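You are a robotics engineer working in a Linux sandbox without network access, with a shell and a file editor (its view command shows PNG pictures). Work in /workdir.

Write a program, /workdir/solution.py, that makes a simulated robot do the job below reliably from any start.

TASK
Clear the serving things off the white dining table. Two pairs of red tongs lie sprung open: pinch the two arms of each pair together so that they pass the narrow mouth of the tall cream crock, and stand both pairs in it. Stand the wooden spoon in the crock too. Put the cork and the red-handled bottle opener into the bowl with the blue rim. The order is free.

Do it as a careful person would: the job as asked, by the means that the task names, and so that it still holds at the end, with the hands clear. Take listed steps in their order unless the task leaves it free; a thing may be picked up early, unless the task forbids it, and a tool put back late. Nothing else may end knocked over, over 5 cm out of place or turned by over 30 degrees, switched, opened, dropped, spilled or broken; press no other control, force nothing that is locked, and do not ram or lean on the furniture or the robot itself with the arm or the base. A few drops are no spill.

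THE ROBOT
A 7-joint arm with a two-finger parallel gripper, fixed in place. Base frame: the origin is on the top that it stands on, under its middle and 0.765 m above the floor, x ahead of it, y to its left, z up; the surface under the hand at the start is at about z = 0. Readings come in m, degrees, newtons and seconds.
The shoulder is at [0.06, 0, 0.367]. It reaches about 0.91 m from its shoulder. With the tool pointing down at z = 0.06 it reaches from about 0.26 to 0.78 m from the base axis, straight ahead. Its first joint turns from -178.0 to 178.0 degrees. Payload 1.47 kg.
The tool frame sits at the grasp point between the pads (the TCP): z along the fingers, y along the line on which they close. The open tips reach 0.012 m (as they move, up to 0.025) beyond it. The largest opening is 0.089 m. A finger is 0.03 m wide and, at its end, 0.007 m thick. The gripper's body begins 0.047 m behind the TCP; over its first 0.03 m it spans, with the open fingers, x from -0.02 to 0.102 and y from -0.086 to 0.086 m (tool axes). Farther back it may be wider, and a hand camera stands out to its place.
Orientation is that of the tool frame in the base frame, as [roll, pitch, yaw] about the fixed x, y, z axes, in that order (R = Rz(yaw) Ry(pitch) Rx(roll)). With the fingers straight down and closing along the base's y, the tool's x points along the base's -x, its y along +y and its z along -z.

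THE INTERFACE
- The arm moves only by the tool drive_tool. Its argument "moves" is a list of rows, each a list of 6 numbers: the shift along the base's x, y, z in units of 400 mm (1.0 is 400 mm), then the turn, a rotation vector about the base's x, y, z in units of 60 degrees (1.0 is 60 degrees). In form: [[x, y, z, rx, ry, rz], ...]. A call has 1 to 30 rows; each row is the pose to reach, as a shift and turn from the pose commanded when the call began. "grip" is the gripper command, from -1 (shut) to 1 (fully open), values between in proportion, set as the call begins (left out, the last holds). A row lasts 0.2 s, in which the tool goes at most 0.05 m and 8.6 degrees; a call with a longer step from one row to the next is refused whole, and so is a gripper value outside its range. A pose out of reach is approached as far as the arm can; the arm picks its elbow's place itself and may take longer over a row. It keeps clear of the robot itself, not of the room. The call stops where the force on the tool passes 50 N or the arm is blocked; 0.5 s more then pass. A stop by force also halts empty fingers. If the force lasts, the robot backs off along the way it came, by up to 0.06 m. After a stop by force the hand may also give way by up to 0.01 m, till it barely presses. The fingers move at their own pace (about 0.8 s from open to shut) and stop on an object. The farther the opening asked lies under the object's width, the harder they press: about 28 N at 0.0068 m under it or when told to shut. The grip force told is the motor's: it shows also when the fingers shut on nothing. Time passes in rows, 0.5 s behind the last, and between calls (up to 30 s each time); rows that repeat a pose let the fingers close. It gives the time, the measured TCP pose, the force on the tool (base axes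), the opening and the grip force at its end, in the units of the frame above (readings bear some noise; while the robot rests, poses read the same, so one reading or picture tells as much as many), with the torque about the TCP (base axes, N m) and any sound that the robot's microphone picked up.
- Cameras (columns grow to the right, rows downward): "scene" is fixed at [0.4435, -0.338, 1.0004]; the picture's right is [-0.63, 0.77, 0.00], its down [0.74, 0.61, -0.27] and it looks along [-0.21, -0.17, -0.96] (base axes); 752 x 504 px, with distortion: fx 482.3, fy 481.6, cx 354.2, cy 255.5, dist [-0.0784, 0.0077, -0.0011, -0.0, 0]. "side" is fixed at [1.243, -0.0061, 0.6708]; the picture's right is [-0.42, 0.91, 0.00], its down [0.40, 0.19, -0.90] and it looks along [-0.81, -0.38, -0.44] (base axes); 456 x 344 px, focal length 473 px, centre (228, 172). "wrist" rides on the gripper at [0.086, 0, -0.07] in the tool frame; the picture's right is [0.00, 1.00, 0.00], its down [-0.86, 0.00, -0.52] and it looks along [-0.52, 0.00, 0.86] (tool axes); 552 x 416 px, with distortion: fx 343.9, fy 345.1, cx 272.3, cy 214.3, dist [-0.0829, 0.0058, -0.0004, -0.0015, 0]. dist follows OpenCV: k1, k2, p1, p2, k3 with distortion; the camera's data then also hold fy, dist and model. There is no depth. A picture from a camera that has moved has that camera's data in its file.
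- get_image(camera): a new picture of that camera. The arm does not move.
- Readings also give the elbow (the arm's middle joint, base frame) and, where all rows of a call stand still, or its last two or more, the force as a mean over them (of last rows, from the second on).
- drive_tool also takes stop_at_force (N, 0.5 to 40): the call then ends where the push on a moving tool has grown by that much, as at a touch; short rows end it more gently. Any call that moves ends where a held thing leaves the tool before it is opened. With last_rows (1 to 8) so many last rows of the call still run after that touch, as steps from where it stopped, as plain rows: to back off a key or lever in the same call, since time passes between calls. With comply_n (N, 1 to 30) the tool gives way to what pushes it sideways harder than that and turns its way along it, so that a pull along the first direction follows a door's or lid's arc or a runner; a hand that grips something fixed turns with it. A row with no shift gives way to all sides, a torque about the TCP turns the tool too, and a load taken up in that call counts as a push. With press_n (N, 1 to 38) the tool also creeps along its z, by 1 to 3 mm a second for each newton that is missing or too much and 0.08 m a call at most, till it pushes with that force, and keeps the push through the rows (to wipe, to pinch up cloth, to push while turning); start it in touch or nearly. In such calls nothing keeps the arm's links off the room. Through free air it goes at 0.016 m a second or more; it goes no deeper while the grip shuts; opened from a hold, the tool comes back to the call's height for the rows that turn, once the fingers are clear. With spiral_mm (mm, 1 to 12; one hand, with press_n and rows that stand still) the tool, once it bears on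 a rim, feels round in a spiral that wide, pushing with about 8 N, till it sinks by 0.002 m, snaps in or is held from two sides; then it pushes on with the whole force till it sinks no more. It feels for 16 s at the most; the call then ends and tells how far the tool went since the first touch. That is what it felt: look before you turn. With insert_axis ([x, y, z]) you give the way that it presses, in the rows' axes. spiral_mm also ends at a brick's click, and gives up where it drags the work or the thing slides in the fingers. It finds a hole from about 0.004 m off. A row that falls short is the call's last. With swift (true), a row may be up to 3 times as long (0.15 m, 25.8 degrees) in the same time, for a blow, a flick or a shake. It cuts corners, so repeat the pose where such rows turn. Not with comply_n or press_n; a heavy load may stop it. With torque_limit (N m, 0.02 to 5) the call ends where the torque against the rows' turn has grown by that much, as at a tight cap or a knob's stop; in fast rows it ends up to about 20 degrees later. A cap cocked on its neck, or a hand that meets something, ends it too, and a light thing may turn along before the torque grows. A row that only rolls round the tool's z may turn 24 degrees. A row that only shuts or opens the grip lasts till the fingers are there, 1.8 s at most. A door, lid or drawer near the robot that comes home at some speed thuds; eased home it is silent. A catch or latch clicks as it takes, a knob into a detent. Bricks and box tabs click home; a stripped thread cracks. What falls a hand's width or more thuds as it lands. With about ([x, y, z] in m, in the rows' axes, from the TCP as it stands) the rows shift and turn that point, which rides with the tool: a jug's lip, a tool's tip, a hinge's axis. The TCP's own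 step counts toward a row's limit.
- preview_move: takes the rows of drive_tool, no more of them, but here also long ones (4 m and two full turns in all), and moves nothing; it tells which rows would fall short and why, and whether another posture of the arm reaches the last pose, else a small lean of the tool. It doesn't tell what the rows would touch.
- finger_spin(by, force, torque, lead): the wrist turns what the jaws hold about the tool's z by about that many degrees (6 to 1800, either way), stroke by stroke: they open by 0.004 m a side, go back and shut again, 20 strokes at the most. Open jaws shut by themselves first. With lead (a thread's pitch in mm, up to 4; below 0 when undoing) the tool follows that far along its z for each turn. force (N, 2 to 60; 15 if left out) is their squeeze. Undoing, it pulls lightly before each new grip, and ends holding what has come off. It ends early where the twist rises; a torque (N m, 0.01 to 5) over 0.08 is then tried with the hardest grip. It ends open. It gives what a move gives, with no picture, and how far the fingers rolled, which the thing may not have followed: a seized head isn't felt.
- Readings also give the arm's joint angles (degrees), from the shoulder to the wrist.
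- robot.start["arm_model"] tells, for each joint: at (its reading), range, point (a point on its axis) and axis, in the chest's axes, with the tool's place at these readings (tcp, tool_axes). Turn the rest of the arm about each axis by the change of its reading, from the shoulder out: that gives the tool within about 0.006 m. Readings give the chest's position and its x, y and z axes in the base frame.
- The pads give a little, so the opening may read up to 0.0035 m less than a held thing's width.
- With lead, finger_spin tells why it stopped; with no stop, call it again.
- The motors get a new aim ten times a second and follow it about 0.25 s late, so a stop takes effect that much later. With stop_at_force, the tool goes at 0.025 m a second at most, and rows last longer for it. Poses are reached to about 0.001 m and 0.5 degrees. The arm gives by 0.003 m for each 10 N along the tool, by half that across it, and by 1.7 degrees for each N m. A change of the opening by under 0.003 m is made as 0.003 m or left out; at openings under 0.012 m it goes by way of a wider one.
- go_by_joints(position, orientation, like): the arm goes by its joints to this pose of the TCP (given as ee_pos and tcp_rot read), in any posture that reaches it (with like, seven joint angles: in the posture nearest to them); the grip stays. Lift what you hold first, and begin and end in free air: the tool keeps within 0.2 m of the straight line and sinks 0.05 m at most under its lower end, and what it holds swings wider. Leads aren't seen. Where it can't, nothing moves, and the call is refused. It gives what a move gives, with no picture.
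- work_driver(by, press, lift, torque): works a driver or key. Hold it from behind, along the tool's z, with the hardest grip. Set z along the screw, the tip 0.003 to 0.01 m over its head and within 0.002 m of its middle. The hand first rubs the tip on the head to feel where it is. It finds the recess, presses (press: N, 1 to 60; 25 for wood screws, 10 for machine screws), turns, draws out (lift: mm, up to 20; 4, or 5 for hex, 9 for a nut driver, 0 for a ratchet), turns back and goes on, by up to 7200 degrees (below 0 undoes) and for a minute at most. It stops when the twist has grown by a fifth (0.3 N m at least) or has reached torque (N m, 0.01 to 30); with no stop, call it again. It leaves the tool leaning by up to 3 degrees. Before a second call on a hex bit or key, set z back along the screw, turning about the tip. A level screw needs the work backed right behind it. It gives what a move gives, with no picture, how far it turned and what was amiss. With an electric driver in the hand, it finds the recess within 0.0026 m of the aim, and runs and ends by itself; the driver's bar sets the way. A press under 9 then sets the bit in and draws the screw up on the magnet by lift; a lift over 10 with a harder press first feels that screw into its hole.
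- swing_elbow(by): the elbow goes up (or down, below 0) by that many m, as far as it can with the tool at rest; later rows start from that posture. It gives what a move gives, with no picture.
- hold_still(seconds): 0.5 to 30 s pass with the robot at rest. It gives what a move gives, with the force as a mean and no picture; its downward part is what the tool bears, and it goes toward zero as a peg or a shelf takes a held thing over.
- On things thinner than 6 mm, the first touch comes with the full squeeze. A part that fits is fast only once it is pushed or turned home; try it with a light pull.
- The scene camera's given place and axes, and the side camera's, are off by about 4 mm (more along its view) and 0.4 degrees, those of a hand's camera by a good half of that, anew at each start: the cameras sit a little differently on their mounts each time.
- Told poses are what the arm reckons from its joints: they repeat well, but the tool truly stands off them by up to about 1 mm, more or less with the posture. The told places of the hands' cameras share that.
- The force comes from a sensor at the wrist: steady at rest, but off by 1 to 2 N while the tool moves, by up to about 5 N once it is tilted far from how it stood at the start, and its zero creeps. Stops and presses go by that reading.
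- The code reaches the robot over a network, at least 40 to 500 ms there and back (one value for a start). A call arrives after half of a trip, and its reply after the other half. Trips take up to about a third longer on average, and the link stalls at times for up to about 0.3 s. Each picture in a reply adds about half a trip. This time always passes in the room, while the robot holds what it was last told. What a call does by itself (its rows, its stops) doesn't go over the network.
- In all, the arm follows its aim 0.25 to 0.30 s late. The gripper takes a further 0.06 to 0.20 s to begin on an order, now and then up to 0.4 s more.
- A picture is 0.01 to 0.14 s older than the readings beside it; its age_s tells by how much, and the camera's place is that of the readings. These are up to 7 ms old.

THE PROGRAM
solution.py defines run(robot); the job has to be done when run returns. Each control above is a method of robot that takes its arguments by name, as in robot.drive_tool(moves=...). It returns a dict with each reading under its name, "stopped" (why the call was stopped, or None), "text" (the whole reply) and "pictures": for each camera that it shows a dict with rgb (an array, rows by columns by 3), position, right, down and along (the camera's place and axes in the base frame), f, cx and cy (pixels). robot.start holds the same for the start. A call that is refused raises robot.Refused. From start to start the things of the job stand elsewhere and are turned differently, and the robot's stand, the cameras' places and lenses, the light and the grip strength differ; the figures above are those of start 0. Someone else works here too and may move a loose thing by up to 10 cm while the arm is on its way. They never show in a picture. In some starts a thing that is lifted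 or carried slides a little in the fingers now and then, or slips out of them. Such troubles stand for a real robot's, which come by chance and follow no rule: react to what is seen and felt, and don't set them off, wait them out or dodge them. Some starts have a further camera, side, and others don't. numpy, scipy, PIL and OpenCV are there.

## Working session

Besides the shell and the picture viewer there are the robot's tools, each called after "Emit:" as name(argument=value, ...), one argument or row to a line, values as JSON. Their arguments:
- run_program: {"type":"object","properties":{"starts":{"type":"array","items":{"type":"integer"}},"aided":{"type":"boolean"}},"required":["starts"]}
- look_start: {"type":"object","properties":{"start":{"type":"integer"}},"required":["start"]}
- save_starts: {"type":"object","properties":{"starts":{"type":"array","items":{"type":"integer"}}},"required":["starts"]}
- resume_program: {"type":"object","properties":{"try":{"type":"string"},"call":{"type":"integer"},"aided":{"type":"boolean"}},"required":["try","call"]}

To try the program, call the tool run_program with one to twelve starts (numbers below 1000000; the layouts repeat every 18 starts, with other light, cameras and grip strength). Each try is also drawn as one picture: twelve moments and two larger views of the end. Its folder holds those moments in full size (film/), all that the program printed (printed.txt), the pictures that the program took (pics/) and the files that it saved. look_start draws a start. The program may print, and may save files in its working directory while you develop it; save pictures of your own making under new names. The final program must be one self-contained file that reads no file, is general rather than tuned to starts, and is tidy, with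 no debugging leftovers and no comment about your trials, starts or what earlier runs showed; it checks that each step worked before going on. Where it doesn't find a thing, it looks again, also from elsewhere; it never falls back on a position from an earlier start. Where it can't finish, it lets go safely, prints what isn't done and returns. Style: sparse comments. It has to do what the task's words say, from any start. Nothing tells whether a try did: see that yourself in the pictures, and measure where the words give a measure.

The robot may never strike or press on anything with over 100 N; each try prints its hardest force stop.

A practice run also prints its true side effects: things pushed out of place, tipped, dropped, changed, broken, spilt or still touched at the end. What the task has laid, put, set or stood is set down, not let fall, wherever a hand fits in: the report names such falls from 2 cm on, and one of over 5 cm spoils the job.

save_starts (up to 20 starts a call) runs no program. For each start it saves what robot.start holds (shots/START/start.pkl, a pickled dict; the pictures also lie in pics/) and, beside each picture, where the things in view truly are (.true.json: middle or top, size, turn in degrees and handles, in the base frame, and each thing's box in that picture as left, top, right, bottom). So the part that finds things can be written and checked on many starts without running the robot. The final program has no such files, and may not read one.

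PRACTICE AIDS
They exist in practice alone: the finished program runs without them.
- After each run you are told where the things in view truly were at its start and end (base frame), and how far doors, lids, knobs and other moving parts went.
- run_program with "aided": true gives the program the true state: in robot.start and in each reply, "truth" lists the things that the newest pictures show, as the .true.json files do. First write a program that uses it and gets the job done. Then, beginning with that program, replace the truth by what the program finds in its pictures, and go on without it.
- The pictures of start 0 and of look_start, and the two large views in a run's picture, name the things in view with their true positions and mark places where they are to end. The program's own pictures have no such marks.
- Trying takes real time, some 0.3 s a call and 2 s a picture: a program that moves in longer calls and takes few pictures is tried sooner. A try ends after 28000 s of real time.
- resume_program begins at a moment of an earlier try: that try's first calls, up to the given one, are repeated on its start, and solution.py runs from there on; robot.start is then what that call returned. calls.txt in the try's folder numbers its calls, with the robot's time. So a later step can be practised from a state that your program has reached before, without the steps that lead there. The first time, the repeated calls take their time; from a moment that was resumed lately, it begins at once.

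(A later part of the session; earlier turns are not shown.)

```bash
cd /workdir; cat src/40_job.py
```

```text
# ---------------------------------------------------------------- the job

ORDER = (OPENER, CORK, SPOON, TONGS)
PARKED = rad([0, -35, 0, 125, 0, 90, 0])
COLUMN = np.array([(0.06, 0, z) for z in (0.13, 0.19, 0.25)])
CLEAR_HEIGHT = 0.56
RIM_OPENING = 0.032
PATIENCE = 9
Held = collections.namedtuple("Held", "kind grip")


def possible(plan, *arguments):
    """The plan's result, or None if there is no way."""
    try:
        return plan(*arguments)
    except NoWay:
        return None


def gripping(*openings):
    """The hand's spheres for work close to the table, with the fingers at each of these openings."""
    fingers = np.concatenate([hand_spheres(opening)[len(PALM):] for opening in openings])
    return np.r_[hand_spheres(OPEN)[:len(PALM)], fingers - (0, 0, 0, 0.0015, 0)]


class Job:
    def __init__(self, robot):
        self.robot = robot
        self.mishaps = (Trouble, robot.Refused, ValueError, cv2.error)
        self.arm = Arm(robot.start)
        self.planner = Planner(self.arm)
        self.driver = Driver(robot, self.arm)
        eye = robot.start["pictures"]["wrist"]
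        self.mount = inv(self.driver.tool) @ frame(eye["position"], eye["right"], eye["along"])
        self.scene_shift, self.aligned = np.zeros(3), False
        self.drawn, self.missed_grips, self.failed_parks = np.zeros(2), 0, []
        self.world = self.scene = self.held = self.as_taken = self.bearing = self.behind_crock = None

    # ------------------------------------------------------------ moving

    def hand(self):
        hand = hand_spheres(self.driver.opening)
        return np.r_[hand, carried(*self.held)] if self.held else hand

    def holding(self):
        return self.held is not None and self.driver.opening > 0.55 * self.held.kind.held_width

    def checked(self, stopped):
        if self.held and not self.holding():
            raise Trouble("it slipped out of the fingers")
        if stopped:
            raise Trouble(f"the arm was stopped ({stopped})")

    def move(self, poses, speed=0.12, guard=None):
        self.checked(self.driver.through(poses, speed, guard))

    def feel(self, poses, speed, force):
        """Moves until something is touched; tells whether it was."""
        touched = self.driver.through(poses, speed, force) is not None
        self.checked(None)
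        return touched

    def choose(self, room, ways, hand, accept=None):
        """The best way that the arm can follow, and the posture to begin it in."""
        refused = set()
        for way, q in self.planner.offers(room, ways, hand, self.driver.joints):
            if way not in refused:
                if accept is None or accept(ways.tracks[way]):
                    return ways.tracks[way], q
                refused.add(way)
                if len(refused) == 14:
                    break
        raise NoWay("the arm cannot get there")

    def clear(self, room, poses, hand, leeway):
        return self.planner.straight(room, self.driver.joints, poses, hand)[0].min() > -leeway

    def go(self, q, opening=None):
        """Goes to this posture: quickly where there is ample room, feeling its way where there is not."""
        room, now = self.world.room(), self.driver.joints
        start = self.planner.standoff(room, now, self.hand())
        if start is not now:
            self.move([self.arm.tool_at(start)], 0.025, 10)
        if opening:
            self.driver.grip(opening)
        end = self.planner.standoff(room, q, self.hand())
        self.travel(end)
        if end is not q:
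            self.move([self.arm.tool_at(q)], 0.025, 8)

    def travel(self, q):
        room, hand, target = self.world.room(), self.hand(), self.arm.tool_at(q)

        def toll(tools):
            xy = carry(tools @ self.held.grip, self.held.kind.balance * X[None])[:, 0, :2]
            return 4 * ramp(-depth_in(self.world.table, xy), -0.12, 0).mean()

        for _ in range(4):
            gaps, end = self.planner.straight(room, self.driver.joints, [target], hand)
            if self.arm.apart(end, q) < 0.035 and gaps.min() > min(gaps[0], gaps[-1], 0.02) - 0.003:
                return self.move([target], 0.16)
            if self.follow(self.planner.route(room, self.driver.joints, q, hand, toll if self.held else None)):
                return
        raise NoWay("the arm does not keep to its way")

    def follow(self, waypoints):
        """Joint moves in short legs; tells whether the elbow and wrist kept to them."""
        for a, b in zip(waypoints, waypoints[1:]):
            legs = np.linspace(a, b, int(np.abs((b - a) * JOINT_WEIGHT).max() / rad(30)) + 2)
            for start, end in zip(legs, legs[1:]):
                self.checked(self.driver.swing(start, end))
                if self.arm.apart(self.driver.joints, end) > 0.035:
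                    return False
        return True

    def withdraw(self):
        """Backs the hand out into free air."""
        room = self.world.room()
        for _ in range(3 if self.held else 1):
            tool = self.driver.tool
            if room.hand_gap(tool, self.hand()) > AMPLE:
                return
            goals = [shifted(tool, 0.09 * unit(up * Z - back * tool[:3, 2])) for up, back in ((1, 0), (1, 1), (0, 1))]
            gaps = [self.planner.straight(room, self.driver.joints, [T], self.hand())[0] for T in goals]
            self.driver.through([goals[np.argmax([g.mean() + g.min() for g in gaps])]], 0.025, 10)

    # ------------------------------------------------------------ looking

    def hiders(self, q):
        centres, radii, _ = self.arm.spheres(self.arm.frames(q), hand_spheres(self.driver.opening))
        return np.r_[COLUMN, centres], np.r_[[0.07] * len(COLUMN), radii]

    def scene_view(self):
        picture = dict(self.robot.get_image(camera="scene")["pictures"]["scene"])
        picture["position"] = picture["position"] + self.scene_shift
        self.scene = View(picture, *self.hiders(self.driver.joints), False)
        return self.scene

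    def wrist_view(self):
        fingers = hand_spheres(self.driver.opening)[len(PALM):]
        picture = self.robot.get_image(camera="wrist")["pictures"]["wrist"]
        return View(picture, carry(self.driver.tool, fingers[:, :3]), fingers[:, 3], True)

    def table_points(self):
        xy = self.world.chart.xy[::10, ::10].reshape(-1, 2)
        xy = xy[self.world.on_table(xy)]
        return np.c_[xy, np.zeros(len(xy))]

    def park(self):
        """Folds the arm away where it hides least of the table."""
        now = self.driver.joints
        pixels = self.scene.pixels(self.table_points())
        postures = np.array([PARKED + (a, 0, 0, 0, 0, 0, now[6]) for a in rad(np.arange(-160, 161, 10))])
        postures = postures[self.world.room().arm_gap(self.arm, postures, self.hand()) > 0.02]

        def price(q):
            hidden = sample(self.scene.balls(*self.hiders(q)).astype("f"), pixels).mean()
            return hidden + 0.03 * abs(q[0] - now[0]) + sum(abs(q[0] - a) < rad(45) for a in self.failed_parks)

        q = min(postures, key=price)
        self.failed_parks.append(q[0])
        self.go(q)
        self.failed_parks = []

    def peer_at(self, point, distances):
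        """A picture of this place from the hand's camera."""
        room, ways = self.world.room(emptied=CROCK_LIP), []
        for a, pitch, distance in itertools.product(rad(np.arange(0, 360, 30)), rad([88, 75, 60]), distances):
            along = np.cos(pitch) * heading(a) - np.sin(pitch) * Z
            if room.gap(point - np.linspace(0.1, distance, 12)[:, None] * along, 0.02 * np.ones(12), 0) > 0:
                eye = frame(point - distance * along, np.cross(along, Z), along)
                ways.append(([eye @ inv(self.mount)], 1 - np.sin(pitch) + distance))
        self.go(self.choose(self.world.room(), gather(ways), hand_spheres(OPEN) + (0, 0, 0, 0, AMPLE))[1], OPEN)
        return self.wrist_view()

    def sweep(self, found):
        """Looks over the table on this side of the bouquet, first where the scene camera sees least."""
        world, points = self.world, self.table_points()
        points = points[(points[:, :2] - world.bouquet) @ unit(world.chart.middle - world.bouquet) > -0.03]
        worth = 1.2 - sample(world.open_table(self.scene).seen, self.scene.pixels(points))
        near = norm(points[:, None] - points, axis=-1) < 0.16
        for _ in range(7):
            best = np.argmax(near @ worth)
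            worth[near[best]] = 0
            view = possible(self.peer_at, points[best], (0.42, 0.52))
            if view and found(view):
                return True
        return False

    def peer_at_vessel(self, rim, distances):
        """Looks at the vessel's last place; tells whether it shows there or nearby."""
        known = self.world.vessels.get(rim)
        view = known is not None and possible(self.peer_at, np.r_[known, rim.height], distances)
        return bool(view) and self.world.spot_vessel(view, rim)

    def take_stock(self):
        world = self.world
        self.park()
        for rim in world.survey(self.scene_view()):
            # Things that stand in the crock hide its rim, so the full crock is not sought any further.
            if rim is CROCK_LIP and not any(world.unplaced(kind) or world.lying(kind) for kind in (SPOON, TONGS)):
                continue
            if not self.peer_at_vessel(rim, (0.3, 0.4)):
                self.sweep(lambda view: world.spot_vessel(view, rim, True))
        if not self.aligned:
            self.align_cameras()
            self.take_stock()

    def align_cameras(self):
        """Shifts the scene camera so that it agrees with the hand's camera about the vessels."""
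        shifts, self.aligned = [], True
        for rim, before in list(self.world.vessels.items()):
            if self.peer_at_vessel(rim, (0.26, 0.32, 0.4)):
                shifts.append(self.world.vessels[rim] - before)
        shifts = [shift for shift in shifts if norm(shift) < 0.025]
        if shifts:
            self.scene_shift[:2] = np.mean(shifts, 0)

    def find_vessel(self, view, rim):
        """Finds the vessel anew; tells how far it is from where it was."""
        before = self.world.vessels[rim]
        if not (self.world.spot_vessel(view, rim) or self.world.spot_vessel(self.scene_view(), rim)):
            raise Trouble(f"the {rim.name} is not where it was")
        return norm(self.world.vessels[rim] - before)

    def find_grip(self, view, wide):
        """Finds how the held thing sits in the fingers now."""
        (kind, grip), tool = self.held, self.driver.tool
        at, quality = in_hand(view, kind, tool @ grip, spot(tool, 0.01 * Z), wide)
        if quality < 0.5 and not wide:
            return self.find_grip(view, True)
        if quality >= 0.5:
            self.held = Held(kind, inv(tool) @ at)
        if quality < 0.5 or abs(self.held.grip[2, 0]) > 0.7:
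            raise Trouble("it has turned too far in the fingers")

    # ------------------------------------------------------------ taking

    def plan_grip(self, thing, final):
        kind, world = thing.kind, self.world
        room, ways = world.room(thing), grips(thing, final)
        if not len(ways.prices):
            raise NoWay("it cannot be taken as it lies")

        def hand_for(track):
            return gripping(*np.linspace(*widths(kind, grip_of(thing, track[-1])), 3))

        hand = hand_for(ways.tracks[0])
        if final and kind in FOR_BOWL:
            task, prices = self.bowl_task(kind), {}
            able, _ = self.planner.shortlist(room, ways, hand, len(ways.prices))
            ways = Ways(ways.tracks[able], ways.prices[able])
            for k, track in enumerate(ways.tracks):
                grip = grip_of(thing, track[-1])
                key = (*np.round(9 * grip[:3, 0]), round(100 * inv(grip)[0, 3]))
                if key not in prices:
                    best, price = self.planner.shortlist(*task(grip), 1)
                    prices[key] = min(price[best], default=np.inf)
                ways.prices[k] += prices[key]

        def accept(track):
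            onward = self.plan_bowl if kind in FOR_BOWL else self.plan_crock
            return (room.hand_gap(track, hand_for(track)).min() >= 0
                    and (not final or possible(onward, kind, grip_of(thing, track[-1]))))

        return self.choose(room, ways, hand, accept)

    def refind(self, view, thing):
        world, kind = self.world, thing.kind
        seen, quality, free = settle(world.open_table(view, thing), thing, 0.008)
        missing = quality * free < kind.sure
        if missing or kind is CORK or thing.on_edge:
            chart = Chart(thing.middle[:2], 0.08 if kind is CORK and not missing else 0.3, 0.002)
            seen = (world.spot_thing(view, kind, chart, thing, quality * free - 0.03)
                    or (seen if quality > 0.8 * kind.sure and free > 0.3 else None))
        if seen is None:
            world.mistakes.append((kind, thing.middle[:2]))
            raise Trouble("it is not where it was seen")
        world.note(seen, thing)
        return seen

    def take(self, thing, final, track, q):
        """Picks the thing up; tells whether this grip can take it straight to its place."""
        for _ in range(6):
            if track is None:
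                plan = final and possible(self.plan_grip, thing, True)
                final, (track, q) = bool(plan), plan or self.plan_grip(thing, False)
            if q is not None:
                opening = widths(thing.kind, grip_of(thing, track[-1]))[1]
                self.go(q, opening)
            above = self.wrist_view()
            before, thing = thing, self.refind(above, thing)
            track, q = followed(track, before, thing), None
            if track is None or not self.clear(self.world.room(thing), track, gripping(opening), 0.002):
                track = None
                continue
            self.move(track[[0, -1]], 0.025, 6)
            if between_pads(above, self.world.open_table(self.wrist_view(), thing), thing, spot(track[-1], 0.01 * Z)):
                self.lift(thing, track[0])
                return final
            self.move(track[:1], 0.06)
        raise Trouble("it does not stay where it was seen")

    def lift(self, thing, above):
        kind, grip = thing.kind, grip_of(thing, self.driver.tool)
        width, opening = widths(kind, grip)
        self.driver.grip(0)
        if not 0.6 * kind.held_width < self.driver.opening < 1.3 * width:
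            self.missed_grips += 1
            self.driver.grip(opening)
            raise Trouble("the fingers did not close on it")
        self.held, self.missed_grips = Held(kind, grip), 0
        self.as_taken = Thing(kind, self.held_at()), grip
        self.world.taken_up(thing)
        self.move([above], 0.06)

    # ------------------------------------------------------------ setting down

    def release(self, opening):
        self.driver.grip(opening)
        self.note_empty_hand()
< truncated lines 324-385 >
...ls:
            raise NoWay("the crock was not found")
        room = world.room(emptied=CROCK_LIP)
        outward = np.arctan2(*(world.crock - self.arm.shoulder[:2])[::-1])
        bearings = [(outward + rad(a), abs(a + 15) / 40) for a in range(-60, 61, 15)]
        if world.stood and self.bearing is not None:
            bearings = [(self.bearing + rad(a), abs(a) / 5) for a in (0, -12, 12, -25, 25)]
        return self.choose(room, into_crock(kind, grip, world.crock, bearings, self.slot(kind)), hand_spheres(0.036),
                           lambda track: room.hand_gap(track[:3], carried(kind, grip)).min() > 0)

    def stand_in_crock(self):
        self.find_grip(self.wrist_view(), True)
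        ahead = 0
        for aside in (0, 0, 0, -0.006, 0.006):
            # How deep the thing sits in the fingers is known only roughly; the way down is felt.
            kind, grip = self.held
            track, q = possible(self.plan_crock, kind, grip) or self.plan_crock(kind, grip @ pose(0.014 * X))
            bearing = np.arctan2(*(track[3] - track[2])[1::-1, 3])
            self.go(q)
            view = self.wrist_view()
            self.find_grip(view, True)
            if self.find_vessel(view, CROCK_LIP) < 0.025:
                met = self.insert(bearing, (ahead, aside))
                if met == "floor":
                    break
                ahead += 0.008 if met == "rim" else -0.006
        else:
            raise Trouble("it could not be lowered into the crock")
        self.release(self.driver.opening + 0.018)
        self.move([self.driver.tool @ pose(-0.1 * Z)], 0.05)

    def held_at(self):
        return self.driver.tool @ self.held.grip

    def clearance(self):
        """How high the held thing's tip is over the crock's floor."""
        return spot(self.held_at(), self.held.kind.tip * X)[2] - CROCK_FLOOR

    def on_line(self, bearing, line, length):
        """The tool's pose with the held thing on this line in the crock, drawn out by this length."""
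        return drawn_out(standing(self.held.kind, self.world.crock, bearing, line), length) @ inv(self.held.grip)

    def slid(self, length):
        return drawn_out(self.held_at(), length) @ inv(self.held.grip)

    def lower(self, bearing, entry, leans):
        """Feels the way down to the crock's floor and leans the held thing there; tells what it met."""
        for step in SIDESTEPS:
            aside, height = np.array([step, (0, 0)]), min(self.clearance(), HOVER)
            self.feel([self.on_line(bearing, entry + aside, length) for length in (height, 0.035)], 0.025, 4.5)
            if self.clearance() > 0.16:
                return "rim"
            for line in leans if self.clearance() < 0.05 else ():
                self.feel([self.on_line(bearing, line + aside, 0.035)], 0.02, 5)
                self.feel([self.slid(-0.018 - self.clearance())], 0.012, 3)
                if self.clearance() < 0.011:
                    break
            if self.clearance() < 0.025:
                inside = inside_crock(self.wrist_view(), self.held.kind, self.world.crock, self.held_at())
                return "floor" if inside else "rim"
            self.move([self.slid(0.012)], 0.03)
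        return "contents"

    def insert(self, bearing, dodge):
        """Lowers the held thing into the crock; tells what it met. Short of the floor it is drawn out again."""
        slot = self.slot(self.held.kind)
        met, entry, behind = "contents", np.add(slot.entry, dodge), -0.07 * heading(bearing)
        self.move([shifted(self.on_line(bearing, entry, HOVER), behind)], 0.1)
        if not self.feel([self.on_line(bearing, entry, HOVER)], 0.025, 4):
            self.find_grip(self.wrist_view(), False)
            self.bearing = self.bearing if self.world.stood else bearing
            met = self.lower(bearing, entry, slot.leans)
            if met == "floor":
                return met
            # Any higher, the broad tips would hook under the hinge of tongs that stand in the crock.
            lengths = max(self.clearance(), 0.04), JUST_OUT
            self.move([self.on_line(bearing, entry, length) for length in lengths], 0.05)
        self.move([shifted(self.on_line(bearing, entry, HOVER), behind)], 0.06)
        return met

    def lay_on_table(self):
        """Lays the held thing on a free place, turned so that it can be taken well.

        If it has sagged in the fingers, the table levels it; tongs taken on edge are tilted to sink flat."""
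        (thing, grip), world, room = self.as_taken, self.world, self.world.room()
        kind, opening, origin = thing.kind, widths(thing.kind, grip)[1], thing.middle * (1, 1, 0)
        sag = max(-spot(thing.at @ inv(grip) @ self.held.grip, kind.tip * X)[2], abs(inv(grip)[0, 3] - kind.balance))
        tilts = [about(0.012 * Z, rad(a) * unit(thing.at[:3, 0] * (1, 1, 0))) for a in (45, -45)]
        points = self.table_points()
        points = points[world.on_table(points[:, :2], 0.07) & (np.abs(norm(points, axis=1) - 0.55) < 0.2)][::2]
        ways = []
        for point, turn, tilt in itertools.product(points, rad(np.arange(-180, 180, 20)),
                                                   tilts if thing.on_edge else [np.eye(4)]):
            motion = pose(point, turn * Z) @ tilt @ pose(-origin)
            at = motion @ thing.at
            spheres = carry(at, kind.spheres[:, :3])
            spare = min(room.tree.query(spheres)[0].min(), room.distance(spheres).min(), 0.09)
            if spare > 0.045 and world.on_table(spheres[:, :2], 0.035).all():
                wrist = point if kind in FOR_BOWL else spot(at, -0.08 * X)
                price = 6 * max(abs(norm(wrist[:2]) - 0.48) - 0.08, 0) - 12 * spare
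                as_before = norm(point - origin) < 0.08 and abs(turn) < 0.5
                price += 0.15 * abs(turn) + norm(point - self.driver.tool[:3, 3]) + as_before
                ways += [(track_to(raised(at, gap) @ inv(grip), (0.08 + sag) * motion[:3, 2]), price + 30 * gap)
                         for gap in (0.002, 0.012)]
        ways = gather(ways)

        def retakable(track):
            at = track[-1] @ grip
            return possible(self.plan_grip, Thing(kind, frame(at[:3, 3], at[:3, 0], Z) if thing.on_edge else at), True)

        try:
            track, q = self.choose(room, ways, gripping(opening), retakable)
        except NoWay:
            track, q = self.choose(room, ways, gripping(opening))
        self.go(q)
        if self.set_down(track[-1], 0.015) > 0.04:
            raise Trouble("it could not be lowered to the table")
        self.release(opening)
        self.move(track[:1], 0.05)

    # ------------------------------------------------------------ making room

    def slides(self, crock, shift):
        """Whether the crock's way over the table is free."""
        room, foot = self.world.room(CROCK_LIP), CROCK[CROCK[:, 2] < 0.07]
        way = np.concatenate([foot + (*xy, 0) for xy in np.linspace(crock, crock + shift, 6)[1:]])
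        return (min(room.tree.query(way)[0].min(), room.distance(way).min()) > 0.008
                and self.world.on_table(crock + shift, 0.08))

    def plan_draw(self, crock, shift):
        tracks, prices = on_rim(crock, unit(np.r_[shift, 0]))
        tracks = np.concatenate([tracks, shifted(tracks, np.r_[shift, 0])[:, ::-1]], 1)
        return self.choose(self.world.room(CROCK_LIP), Ways(tracks, prices), hand_spheres(RIM_OPENING))

    def way_aside(self, thing):
        """Where to draw the empty crock so that the hand gets at a thing behind it, or None."""
        world, options = self.world, []
        if world.stood or CROCK_LIP not in world.vessels:
            return None
        crock, ways = world.crock, grips(thing, False)
        for a, length in itertools.product(rad(np.arange(0, 360, 15)), (0.04, 0.06, 0.08, 0.1)):
            shift = length * heading(a)[:2]
            if self.slides(crock, shift):
                with world.crock_at(crock + shift):
                    best, prices = self.planner.shortlist(world.room(thing), ways, gripping(thing.kind.span), 12)
                options += [(prices[best].mean() - 0.1 * len(best) + 5 * length, *shift)] if len(best) else []
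        for _, *shift in sorted(options)[:12]:
            shift = np.array(shift)
            with world.crock_at(crock + shift):
                helps = possible(self.plan_grip, thing, False)
            if helps and possible(self.plan_draw, crock, shift) and possible(self.plan_draw, crock + shift, -shift):
                return shift
        return None

    def make_room(self, thing):
        """Draws the crock away from the thing, or else lays a close neighbour elsewhere."""
        shift = self.way_aside(thing)
        if shift is not None:
            self.behind_crock = thing.kind
            return self.draw_crock(shift)
        for other in self.world.loose:
            close = other is not thing and cKDTree(thing.cloud).query(other.cloud)[0].min() < 0.03
            plan = close and possible(self.plan_grip, other, False)
            if plan:
                self.take(other, False, *plan)
                return self.lay_on_table()
        raise NoWay("the hand cannot get at it")

    def draw_crock(self, shift):
        world, driver = self.world, self.driver
        planned = world.crock
        track, q = self.plan_draw(planned, shift)
        self.go(q, RIM_OPENING)
        if self.find_vessel(self.wrist_view(), CROCK_LIP) > 0.015:
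            raise Trouble("the crock is not where it was")
        track = shifted(track, np.r_[world.crock - planned, 0])
        self.move(track[:3], 0.025, 4)
        driver.grip(0)
        pinched = 0.005 < driver.opening < 0.016
        if pinched:
            self.feel([raised(T, 0.003) for T in track[2:4]], 0.025, 20)
            self.move([raised(driver.tool, -0.003)], 0.02)
            gone = (driver.tool - track[2])[:2, 3]
            world.vessels[CROCK_LIP], self.drawn = world.crock + gone, self.drawn + gone
        driver.grip(RIM_OPENING)
        self.move([raised(driver.tool, 0.06)], 0.05)
        if not pinched:
            raise Trouble("the fingers did not close on the crock's wall")

    def put_crock_back(self):
        ways = [share * spot(pose(turn=rad(a) * Z), np.r_[-self.drawn, 0])[:2]
                for share, a in itertools.product((1, 0.8, 0.6), (0, 12, -12))]
        for shift in ways:
            if self.slides(self.world.crock, shift) and possible(self.plan_draw, self.world.crock, shift):
                return self.draw_crock(shift)
        raise NoWay("there is no way to put it back")

    # ------------------------------------------------------------ the whole

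    def look_for(self, kind):
        """Looks for a thing that the scene camera does not show on the table."""
        world = self.world

        def spotted(view):
            thing = world.spot_thing(view, kind, world.chart)
            if thing:
                world.note(thing)
            return thing is not None

        if kind in FOR_BOWL and BOWL_LIP in world.vessels:
            if world.spot_in_bowl(self.peer_at(np.r_[world.bowl, 0.03], (0.3, 0.4)), kind):
                return
        world.mistakes = [mistake for mistake in world.mistakes if mistake[0] is not kind]
        if not self.sweep(spotted):
            raise NoWay("it was not found")

    def plan_any(self, things):
        """One of the things, whether it can go straight to its place, and how to take it."""
        kind = things[0].kind
        finals = (True, False) if self.missed_grips < 2 else (False, True)
        if kind is self.behind_crock and kind not in FOR_BOWL:
            finals = (False,)
        for final, thing in itertools.product(finals, things):
            plan = possible(self.plan_grip, thing, final)
            if plan:
                return thing, final, *plan
        return None

    def clear_away(self, kind, turn):
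        world = self.world
        if not world.lying(kind):
            self.look_for(kind)
        things = world.lying(kind)[::(-1) ** turn]
        if not things:
            return
        plan = self.plan_any(things) if world.unplaced(kind) else None
        if plan is None:
            thing = self.refind(self.peer_at(things[0].middle, (0.3, 0.4, 0.5)), things[0])
            plan = self.plan_any([thing])
            if plan is None:
                return self.make_room(thing)
        final = self.take(*plan)
        self.behind_crock = None
        if not final:
            self.lay_on_table()
        elif kind in FOR_BOWL:
            self.lay_in_bowl()
        else:
            self.stand_in_crock()

    def recover(self):
        """Ends with an empty hand in free air."""
        for tries_left in (3, 2, 1, 0):
            if self.held and not self.holding():
                self.note_empty_hand()
            self.withdraw()
            if not self.held:
                return
            if tries_left:
                with contextlib.suppress(*self.mishaps):
                    self.lay_on_table()
        self.driver.through([raised(self.driver.tool, -0.6)], 0.025, 3)
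        self.release(self.driver.opening + 0.02)
        self.withdraw()

    def undone(self):
        world = self.world
        kinds = [kind for kind in ORDER if not world or world.unplaced(kind) or world.lying(kind)]
        return kinds + [CROCK_LIP] * bool(norm(self.drawn) > 0.025)

    def next_due(self, setbacks):
        due = [item for item in self.undone() if setbacks[item] < PATIENCE]
        # The spoon's bowl does not pass tongs that stand in the crock.
        due = [item for item in due if item is not TONGS or SPOON not in due]
        item = min(due, key=lambda item: setbacks[item] // 4, default=None)
        return CROCK_LIP if CROCK_LIP in due and item is not self.behind_crock else item

    def run(self):
        self.driver.through([raised(self.driver.tool, CLEAR_HEIGHT - self.driver.tool[2, 3])])
        self.world = World(self.scene_view())
        setbacks = collections.Counter()
        for _ in range(40):
            item = None
            try:
                self.take_stock()
                item = self.next_due(setbacks)
                if item is None:
                    return
                if item is CROCK_LIP:
                    self.put_crock_back()
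                else:
                    self.clear_away(item, setbacks[item])
            except self.mishaps as trouble:
                print(f"{item.name if item else 'looking round'}: {trouble}")
                setbacks[item] += 2 if isinstance(trouble, NoWay) else 1
                self.world.doubt(item)
                self.recover()


def run(robot):
    job = Job(robot)
    try:
        job.run()
    except job.mishaps as trouble:
        print(f"Stopped: {trouble}")
    left = ["putting the crock back" if item is CROCK_LIP else item.name for item in job.undone()]
    print("Not done: " + ", ".join(left) if left else "All done.")
```

```bash
cd /workdir; sed -n 320,390p src/40_job.py; cat lg.sh; cat dev/log.py
```

```text
    def release(self, opening):
        self.driver.grip(opening)
        self.note_empty_hand()

    def note_empty_hand(self):
        self.world.let_go(Thing(self.held.kind, self.held_at()))
        self.held = None

    def set_down(self, tool, beyond):
        """Lowers the held thing to this pose of the tool or a little beyond; tells how far short it came to rest."""
        if not self.feel([raised(tool, 0.012)], 0.025, 3.5):
            self.feel([raised(tool, -beyond)], 0.008, 2.5)
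        return self.driver.tool[2, 3] - tool[2, 3]

    def bowl_task(self, kind):
        """A function that gives the room, the ways into the bowl and the hand for a grip."""
        world = self.world
        if BOWL_LIP not in world.vessels:
            raise NoWay("the bowl was not found")
        room, hand = world.room(emptied=BOWL_LIP), gripping(kind.held_width + BOWL_RELEASE)
        taken = np.vstack([np.zeros((0, 3)), *world.laid.values(), *world.bumps])
        return lambda grip: (room, into_bowl(kind, grip, world.bowl, taken), hand)

    def plan_bowl(self, kind, grip):
        return self.choose(*self.bowl_task(kind)(grip))

    def lay_in_bowl(self):
        kind, world = self.held.kind, self.world
        for leeway in (0.012, 0.012, 0.012, 0.018, 0.028):
            track, q = self.plan_bowl(*self.held)
            self.go(q)
            planned = world.bowl
            moved = self.find_vessel(self.wrist_view(), BOWL_LIP)
            track = shifted(track, np.r_[world.bowl - planned, 0])
            hand = gripping(kind.held_width + BOWL_RELEASE)
            if moved > 0.02 or not self.clear(world.room(emptied=BOWL_LIP), track, hand, 0.004):
                continue
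            self.move(track[:1], 0.06)
            if self.set_down(track[-1], 0.003) > leeway:
                cloud = carry(self.held_at(), kind.cloud)
                world.bumps.append(cloud[cloud[:, 2] < cloud[:, 2].min() + 0.005].mean(0) - (*world.bowl, 0))
            elif self.over_bowl():
                break
            self.move(track[:1], 0.06)
        else:
            raise Trouble("it could not be lowered into the bowl")
        self.release(self.driver.opening + BOWL_RELEASE)
        self.move(track[:1], 0.05)
        if not world.spot_in_bowl(self.wrist_view(), kind):
            raise Trouble("it does not show in the bowl")

    def over_bowl(self):
        """Whether the bowl is still under the hand, as far as the hand's camera can tell from here."""
        view = self.wrist_view()
        xy, score, visible = find_rim(view, BOWL_LIP, self.world.bowl, 0.02)
        if score < 0.3 and (view.place[2] < BOWL_RIM + 0.04 or visible < 0.2):
            return view.mean("blue", view.silhouette([BOWL + (*self.world.bowl, 0)], np.eye(4))) > 0.02
        return score > 0.3 and norm(xy - self.world.bowl) < 0.012

    def slot(self, kind):
        return SPOON_SLOT if kind is SPOON else TONGS_SLOTS[TONGS in self.world.stood]

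    def plan_crock(self, kind, grip):
        world = self.world
        if CROCK_LIP not in world.vessels:
            raise NoWay("the crock was not found")
        room = world.room(emptied=CROCK_LIP)
        outward = np.arctan2(*(world.crock - self.arm.shoulder[:2])[::-1])
        bearings = [(outward + rad(a), abs(a + 15) / 40) for a in range(-60, 61, 15)]
        if world.stood and self.bearing is not None:
#!/bin/sh
# key lines of a log
grep -v -E ' pic [0-9]|spot_in_bowl|-> go |peer_at|align_cam|clear_away|  lift | take |lay_in_bowl$|stand_in_crock$|  insert |in_hand q0.[6-9]|between_pads True|spot_vessel (crock|bowl) True (e\[ ?-?[0-6]\. +-?[0-6]\.\]|\[)|drive_tool grip|survey|drive_tool  stopped|find_grip|refind.*e\(-?[0-5],-?[0-5],|find_rim crock.* 0\.[3-9]. vis|find_rim bowl.* 0\.[5-9]. vis|END|withdraw|recover' /workdir/runs/$1/log.txt | sed 's/  */ /g' | cut -c1-130


# ---- development logging
import time as _time, traceback as _tb, faulthandler as _fh, resource as _rs
_run = run; VERBOSE=False
def run(robot):
    np.set_printoptions(precision=4,suppress=True,linewidth=200)
    f=open('log.txt','w'); S=dict(depth=0,pic=0,truth=[],job=None,call=0); dumps={}
    def L(*a):
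        j=S['job']; t=j.driver.reading.get('time',0) if j else 0
        print(f'{t:6.1f} c{S["call"]:<3d}'+' '*S['depth'],*a,file=f,flush=True)
    def ts(t):
        a=t.at; return f'{t.kind.name[:5]}@{t.middle.round(4)} yaw{np.degrees(np.arctan2(a[1,0],a[0,0])):.1f} el{np.degrees(np.arcsin(np.clip(a[2,0],-1,1))):.1f}'
    def true(kind,near):
        c=[x for x in (from_truth(t) for t in S['truth'] if 'yaw' in t and 'tilt' in t) if x and x.kind is kind]
        return min(c,key=lambda x:norm(x.middle-near)) if c else None
    def err(t):
        x=true(t.kind,t.middle)
        if x is None: return ''
        d=(t.middle-x.middle)*1e3; return f' e({d[0]:.0f},{d[1]:.0f},{np.degrees(np.cross(x.at[:3,0],t.at[:3,0])[2]):.0f}d)'
    def gs(h):
        if not h: return 'None'
        g=h.grip; return f'st{inv(g)[:3,3].round(4)} ax{g[:3,0].round(3)}'
    def fmt(a):
        if isinstance(a,Thing): return ts(a)
        if isinstance(a,(Kind,Rim)): return a.name
        if isinstance(a,(bool,int,str,np.bool_)) or a is None: return str(a)
        if isinstance(a,float): return f'{a:.4f}'
        if isinstance(a,np.ndarray) and a.size<=3: return str(a)
        return '.'
    class R:
        Refused=robot.Refused; start=robot.start
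        def __getattr__(s,n):
            def call(**k):
                S['call']+=1; dt=_time.process_time()-S.get('t',0)
                if dt>8: L('SLOW',round(dt),'rssMB',_rs.getrusage(0).ru_maxrss//1024)
                _fh.cancel_dump_traceback_later()
                try: r=getattr(robot,n)(**k)
                except robot.Refused as e: L('REFUSED',n,str(e)[:150]); raise
                S['t']=_time.process_time(); _fh.dump_traceback_later(60,repeat=True,file=f)
                if n=='get_image':
                    S['pic']+=1; S['truth']=r.get('truth',[]); L('pic',S['pic'],k['camera'])
                elif r.get('stopped') or 'grip' in k or r.get('sound'): L(n,'grip' if 'grip' in k else '',(r.get('stopped') or '')[:40],r.get('sound') or '','p',np.array(r['ee_pos']),'w',r['grip_width'],'F',r['force'])
                return r
            return call
    def wrap(cls,name,after=None,quiet=False):
        old=getattr(cls,name)
        def new(self,*a,**k):
            if not quiet: L(name,*map(fmt,a))
            S['depth']+=1; t0=_time.process_time()
            try: r=old(self,*a,**k)
            except Trouble as e: L('!!',name,type(e).__name__,e); raise
            finally: S['depth']-=1
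            if after and (txt:=after(self,r,*a)) is not None: L('->',name,txt,f'cpu{_time.process_time()-t0:.0f}' if _time.process_time()-t0>2 else '')
            return r
        setattr(cls,name,new)
    def wrapf(name,after):
        old=globals()[name]
        def new(*a):
            r=old(*a); L(name,after(r,*a)); return r
        globals()[name]=new
    def vt(n):
        t=[t for t in S['truth'] if n in t['name']]; return np.array(t[0].get('centre',t[0].get('top'))[:2]) if t else None
    for n in 'take lift lay_in_bowl stand_in_crock lay_on_table draw_crock put_crock_back recover withdraw sweep peer_at clear_away look_for'.split(): wrap(Job,n)
    wrap(Job,'insert',lambda j,r,*a:f'{r} clr {j.clearance():.4f}')
    wrap(Job,'set_down',lambda j,r,*a:f'{r:.4f} F{j.driver.force}',True)
    wrap(Job,'align_cameras',lambda j,r:j.scene_shift)
    wrap(Job,'way_aside',lambda j,r,*a:r)
    wrap(Job,'go',lambda j,r,q,*_:f'{np.degrees(q).round()} off{np.degrees(j.driver.joints-q).round()}',True)
    wrap(Planner,'standoff',lambda p,r,room,q,h:None if r is q else f'{norm((p.arm.tool_at(r)-p.arm.tool_at(q))[:3,3]):.2f} gaps {room.arm_gap(p.arm,np.array([q,r]),h).round(3)}',True)
    def sw(d,r,a,b,*_):
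        dev=d.arm.apart(b,d.joints)
        return f'{np.degrees(b).round()} off{np.degrees(d.joints-b).round()} dev{dev:.3f}' if dev>.02 or VERBOSE else None
    wrap(Driver,'swing',sw,True)
    wrap(Job,'refind',lambda j,r,*a:ts(r)+err(r),True)
    def raw(j):
        at=j.driver.tool@j.held.grip; m=spot(at,.13*X); c=[t for t in S['truth'] if t['name']==j.held.kind.name and norm(np.array(t['centre'])-m)<.06]
        if c: print(json.dumps(dict(at=at.tolist(),tool=j.driver.tool.tolist(),t=c[0],pic=S['pic'])),file=G,flush=True)
        return ''
    import json; G=open('held.txt','w')
    wrap(Job,'find_grip',lambda j,r,*a:gs(j.held)+raw(j),True)
    wrap(World,'spot_vessel',lambda w,r,v,rim,*_:f'{rim.name} {r} '+(f'e{((w.vessels[rim]-vt(rim.name))*1e3).round()}' if rim in w.vessels and vt(rim.name) is not None else str(w.vessels.get(rim))),True)
    wrap(World,'spot_in_bowl',lambda w,r,v,k:f'{k.name} {r}',True)
    wrap(World,'survey',lambda w,r,v:f'lost {[x.name for x in r]} stood {[k.name for k in w.stood]} laid {[k.name for k in w.laid]} clutter {len(w.clutter)}'+''.join(f' | {t.kind.name[:3]}'+err(t) for t in w.loose),True)
    wrapf('between_pads',lambda r,a,c,t,p:str(r)+err(t))
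    wrapf('inside_crock',lambda r,*a:str(r))
    wrapf('in_hand',lambda r,*a:f'q{r[1]:.2f}')
    _fr=find_rim
    def fr(view,rim,middle,reach,allowed=None):
        r=_fr(view,rim,middle,reach,allowed)
        if allowed is None: L('find_rim',rim.name,r[0]-middle,f'{r[1]:.2f} vis{r[2]:.2f}')
        return r
    globals()['find_rim']=fr
    oi=Job.__init__
    def init(j,r): oi(j,r); S['job']=j
    Job.__init__=init
    if 'prepare' in globals(): prepare()
    try: _run(R())
    except Exception: L(_tb.format_exc()); raise
    _fh.cancel_dump_traceback_later(); L('END cpu',_time.process_time(),'rssMB',_rs.getrusage(0).ru_maxrss//1024); json.dump(S['truth'],open('end.json','w'))
```

```bash
cd /workdir; cat runs/060_start343/printed.txt | head -30; grep -n '!!' runs/060_start343/log.txt | head; grep -n -i 'stopp' runs/060_start343/log.txt | head
```

```text
wooden spoon: the arm was stopped (stopped in row 16: the force on the tool changed by as much as was asked; the commanded pose now lies on the row's line, as far along as the tool got)
wooden spoon: the arm was stopped (stopped in row 15: the force on the tool changed by as much as was asked; the commanded pose now lies on the row's line, as far along as the tool got)
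wooden spoon: dropped on purpose
All done.
103: 205.8 c84    !! take Trouble the arm was stopped (stopped in row 16: the force on the tool changed by as much as was asked; the commanded pose now lies on the row's line, as far along as the tool got)
104: 205.8 c84   !! clear_away Trouble the arm was stopped (stopped in row 16: the force on the tool changed by as much as was asked; the commanded pose now lies on the row's line, as far along as the tool got)
121: 231.2 c93    !! take Trouble the arm was stopped (stopped in row 15: the force on the tool changed by as much as was asked; the commanded pose now lies on the row's line, as far along as the tool got)
122: 231.2 c93   !! clear_away Trouble the arm was stopped (stopped in row 15: the force on the tool changed by as much as was asked; the commanded pose now lies on the row's line, as far along as the tool got)
156: 307.2 c120    !! insert Trouble dropped on purpose
157: 307.2 c120   !! stand_in_crock Trouble dropped on purpose
158: 307.2 c120  !! clear_away Trouble dropped on purpose
102: 200.8 c84    drive_tool  stopped in row 16: the force on the tool  p [ 0.2219 -0.4403  0.0388] w 0.0375 F [-0.3, -0.4, 0.1]
103: 205.8 c84    !! take Trouble the arm was stopped (stopped in row 16: the force on the tool changed by as much as was asked; the commanded pose now lies on the row's line, as far along as the tool got)
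104: 205.8 c84   !! clear_away Trouble the arm was stopped (stopped in row 16: the force on the tool changed by as much as was asked; the commanded pose now lies on the row's line, as far along as the tool got)
120: 226.4 c93    drive_tool  stopped in row 15: the force on the tool  p [ 0.2234 -0.4375  0.0402] w 0.0375 F [0.0, -0.5, 0.3]
121: 231.2 c93    !! take Trouble the arm was stopped (stopped in row 15: the force on the tool changed by as much as was asked; the commanded pose now lies on the row's line, as far along as the tool got)
122: 231.2 c93   !! clear_away Trouble the arm was stopped (stopped in row 15: the force on the tool changed by as much as was asked; the commanded pose now lies on the row's line, as far along as the tool got)
191: 369.8 c144    drive_tool  stopped in row 12: the force on the tool  p [ 0.4446 -0.5933  0.3328] w 0.016 F [0.4, -0.5, -1.3]
192: 382.1 c148    drive_tool  stopped in row 13: the force on the tool  p [ 0.4512 -0.628   0.2604] w 0.016 F [0.5, 0.4, -2.0]
229: 454.5 c173    drive_tool  stopped in row 16: the force on the tool  p [ 0.4604 -0.575   0.2461] w 0.0151 F [-0.6, -2.0, 0.8]
```

```bash
cd /workdir; sed -n 88,150p runs/060_start343/log.txt | cut -c1-170; ls runs/060_start343 runs/060_start343/pics | head -70; cat runs/060_start343/calls.txt | sed -n 80,100p | cut -c1-200
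```

```text
 175.4 c72  clear_away wooden spoon 0
 175.4 c72   take woode@[ 0.1763 -0.5906  0.006 ] yaw-134.7 el0.0 True . .
 175.4 c73     drive_tool grip   p [ 0.3365 -0.1013  0.468 ] w 0.0375 F [0.0, -0.6, 0.1]
 186.4 c74    -> go [ -33.   39.  -33.  116.   -3.   24. -102.] off[ -7.  -3.   7.   0. -12.   0.   8.] 
 186.4 c75    pic 18 wrist
 186.4 c75    -> refind woode@[ 0.1739 -0.5875  0.006 ] yaw-135.2 el0.0 e(1,3,-0d) 
 191.2 c77    pic 19 wrist
 191.2 c77    between_pads False e(25,-75,-0d)
 194.4 c79    pic 20 wrist
 194.4 c79    -> refind woode@[ 0.1465 -0.5142  0.006 ] yaw-135.8 el0.0 e(-3,-1,-1d) 
 194.4 c80     drive_tool grip   p [ 0.2423 -0.5204  0.0997] w 0.0375 F [-0.1, -0.4, -0.1]
 200.8 c82    -> go [ -11.   36.  -49.  134.   16.   18. -112.] off[-0. -0.  0. -0. -1. -0.  0.] 
 200.8 c83    pic 21 wrist
 200.8 c83    -> refind woode@[ 0.1473 -0.512   0.006 ] yaw-135.4 el0.0 e(-2,1,-0d) 
 200.8 c84    drive_tool  stopped in row 16: the force on the tool  p [ 0.2219 -0.4403  0.0388] w 0.0375 F [-0.3, -0.4, 0.1]
 205.8 c84    !! take Trouble the arm was stopped (stopped in row 16: the force on the tool changed by as much as was asked; the commanded pose now lies on the row's line
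 205.8 c84   !! clear_away Trouble the arm was stopped (stopped in row 16: the force on the tool changed by as much as was asked; the commanded pose now lies on the row's
 205.8 c84  recover
 205.8 c84   withdraw
 215.6 c88  -> go [   0.  -35.    0.  125.    0.   90. -105.] off[ 1. -0. -0.  0. -1. -0.  1.] 
 215.6 c89  pic 22 scene
 215.6 c89   -> spot_vessel crock True [ 0.4589 -0.6199] 
 215.6 c89   -> spot_vessel bowl True e[5. 1.] 
 215.6 c89   -> spot_in_bowl bottle opener True 
 215.6 c89   -> spot_in_bowl cork True 
 215.6 c89  -> survey lost [] stood [] laid ['bottle opener', 'cork'] clutter 119 | ton e(-2,-3,0d) | ton e(-2,-3,0d) | woo e(3,-0,0d) cpu3
 215.6 c89  clear_away wooden spoon 1
 215.6 c89   take woode@[ 0.1521 -0.5133  0.006 ] yaw-134.8 el0.0 True . .
 215.6 c90     drive_tool grip   p [ 0.3535 -0.      0.4684] w 0.0375 F [0.1, -0.5, -0.1]
 226.4 c91    -> go [-39.  25. -26. 133. -32.  20. -77.] off[ 3.  0. -2.  0.  3. -1. -3.] 
 226.4 c92    pic 23 wrist
 226.4 c92    -> refind woode@[ 0.1479 -0.5114  0.006 ] yaw-135.4 el0.0 e(-1,2,-0d) 
 226.4 c93    drive_tool  stopped in row 15: the force on the tool  p [ 0.2234 -0.4375  0.0402] w 0.0375 F [0.0, -0.5, 0.3]
 231.2 c93    !! take Trouble the arm was stopped (stopped in row 15: the force on the tool changed by as much as was asked; the commanded pose now lies on the row's line
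 231.2 c93   !! clear_away Trouble the arm was stopped (stopped in row 15: the force on the tool changed by as much as was asked; the commanded pose now lies on the row's
 231.2 c93  recover
 231.2 c93   withdraw
 240.4 c95  -> go [-20. -35.   0. 125.   0.  90. -76.] off[10. -0. -6. -0. -4.  1.  5.] 
 240.4 c96  pic 24 scene
 240.4 c96   -> spot_vessel crock True [ 0.4593 -0.6195] 
 240.4 c96   -> spot_vessel bowl True e[4. 1.] 
 240.4 c96   -> spot_in_bowl bottle opener True 
 240.4 c96   -> spot_in_bowl cork True 
 240.4 c96  -> survey lost [] stood [] laid ['bottle opener', 'cork'] clutter 117 | ton e(-2,-3,0d) | ton e(-2,-3,0d) | woo e(-2,-5,0d) cpu3
 240.4 c96  clear_away wooden spoon 2
 240.4 c96   take woode@[ 0.1474 -0.5176  0.006 ] yaw-134.7 el0.0 True . .
 240.4 c97     drive_tool grip   p [ 0.3353 -0.1005  0.468 ] w 0.0375 F [0.1, -0.4, 0.1]
 251.8 c100   -> go [ -13.   35.  -47.  134.   12.   17. -110.] off[-2. -1.  1.  0. -4.  0.  3.] 
 251.8 c101   pic 25 wrist
 251.8 c101   -> refind woode@[ 0.147  -0.5123  0.006 ] yaw-135.4 el0.0 e(-2,1,-0d) 
 256.6 c103   pic 26 wrist
 256.6 c103   between_pads True e(-2,1,-0d)
 256.6 c103   lift woode@[ 0.147  -0.5123  0.006 ] yaw-135.4 el0.0 .
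 256.6 c104    drive_tool grip   p [ 0.2218 -0.4387  0.0299] w 0.0123 F [0.2, -0.3, -0.3]
 262.7 c105  stand_in_crock
 262.7 c106   pic 27 wrist
 262.7 c106    in_hand q0.91
 262.7 c106   -> find_grip st[0.059  0.0019 0.0282] ax[-0.919 -0.001  0.394] 
 270.6 c109   -> go [ 39.  40. -91. 119.  -9.   0.  52.] off[-0.  0.  0.  0.  1. -0. -1.] 
 270.6 c110   pic 28 wrist
 270.6 c110    in_hand q0.76
 270.6 c110   -> find_grip st[0.0574 0.0038 0.0239] ax[-0.912 -0.006  0.411] 
 270.6 c110   -> spot_vessel crock True e[7. 5.] 
runs/060_start343:
adverse.txt
calls.txt
end.json
film
film.png
held.txt
log.txt
pics
printed.txt
solution.py

runs/060_start343/pics:
000_scene.json
000_scene.png
000_side.json
000_side.png
000_wrist.json
000_wrist.png
002_scene.json
002_scene.png
008_scene.json
008_scene.png
016_wrist.json
016_wrist.png
020_wrist.json
020_wrist.png
025_scene.json
025_scene.png
036_wrist.json
036_wrist.png
038_wrist.json
038_wrist.png
045_wrist.json
045_wrist.png
051_wrist.json
051_wrist.png
055_wrist.json
055_wrist.png
062_scene.json
062_scene.png
066_wrist.json
066_wrist.png
069_wrist.json
069_wrist.png
076_wrist.json
076_wrist.png
081_wrist.json
081_wrist.png
085_wrist.json
085_wrist.png
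092_scene.json
092_scene.png
096_wrist.json
096_wrist.png
098_wrist.json
098_wrist.png
100_wrist.json
100_wrist.png
105_wrist.json
105_wrist.png
112_scene.json
112_scene.png
115_wrist.json
115_wrist.png
120_scene.json
120_scene.png
125_wrist.json
125_wrist.png
128_wrist.json
80 197.8 s drive_tool
81 199.4 s go_by_joints
82 200.8 s go_by_joints
83 201.3 s get_image
84 205.8 s drive_tool
85 210.7 s drive_tool
86 212.5 s go_by_joints
87 214.0 s go_by_joints
88 215.6 s go_by_joints
89 216.0 s get_image
90 221.2 s drive_tool
91 226.4 s drive_tool
92 226.8 s get_image
93 231.2 s drive_tool
94 236.0 s drive_tool
95 240.4 s drive_tool
96 240.8 s get_image
97 246.1 s drive_tool
98 247.8 s go_by_joints
99 250.2 s go_by_joints
100 251.8 s go_by_joints
```

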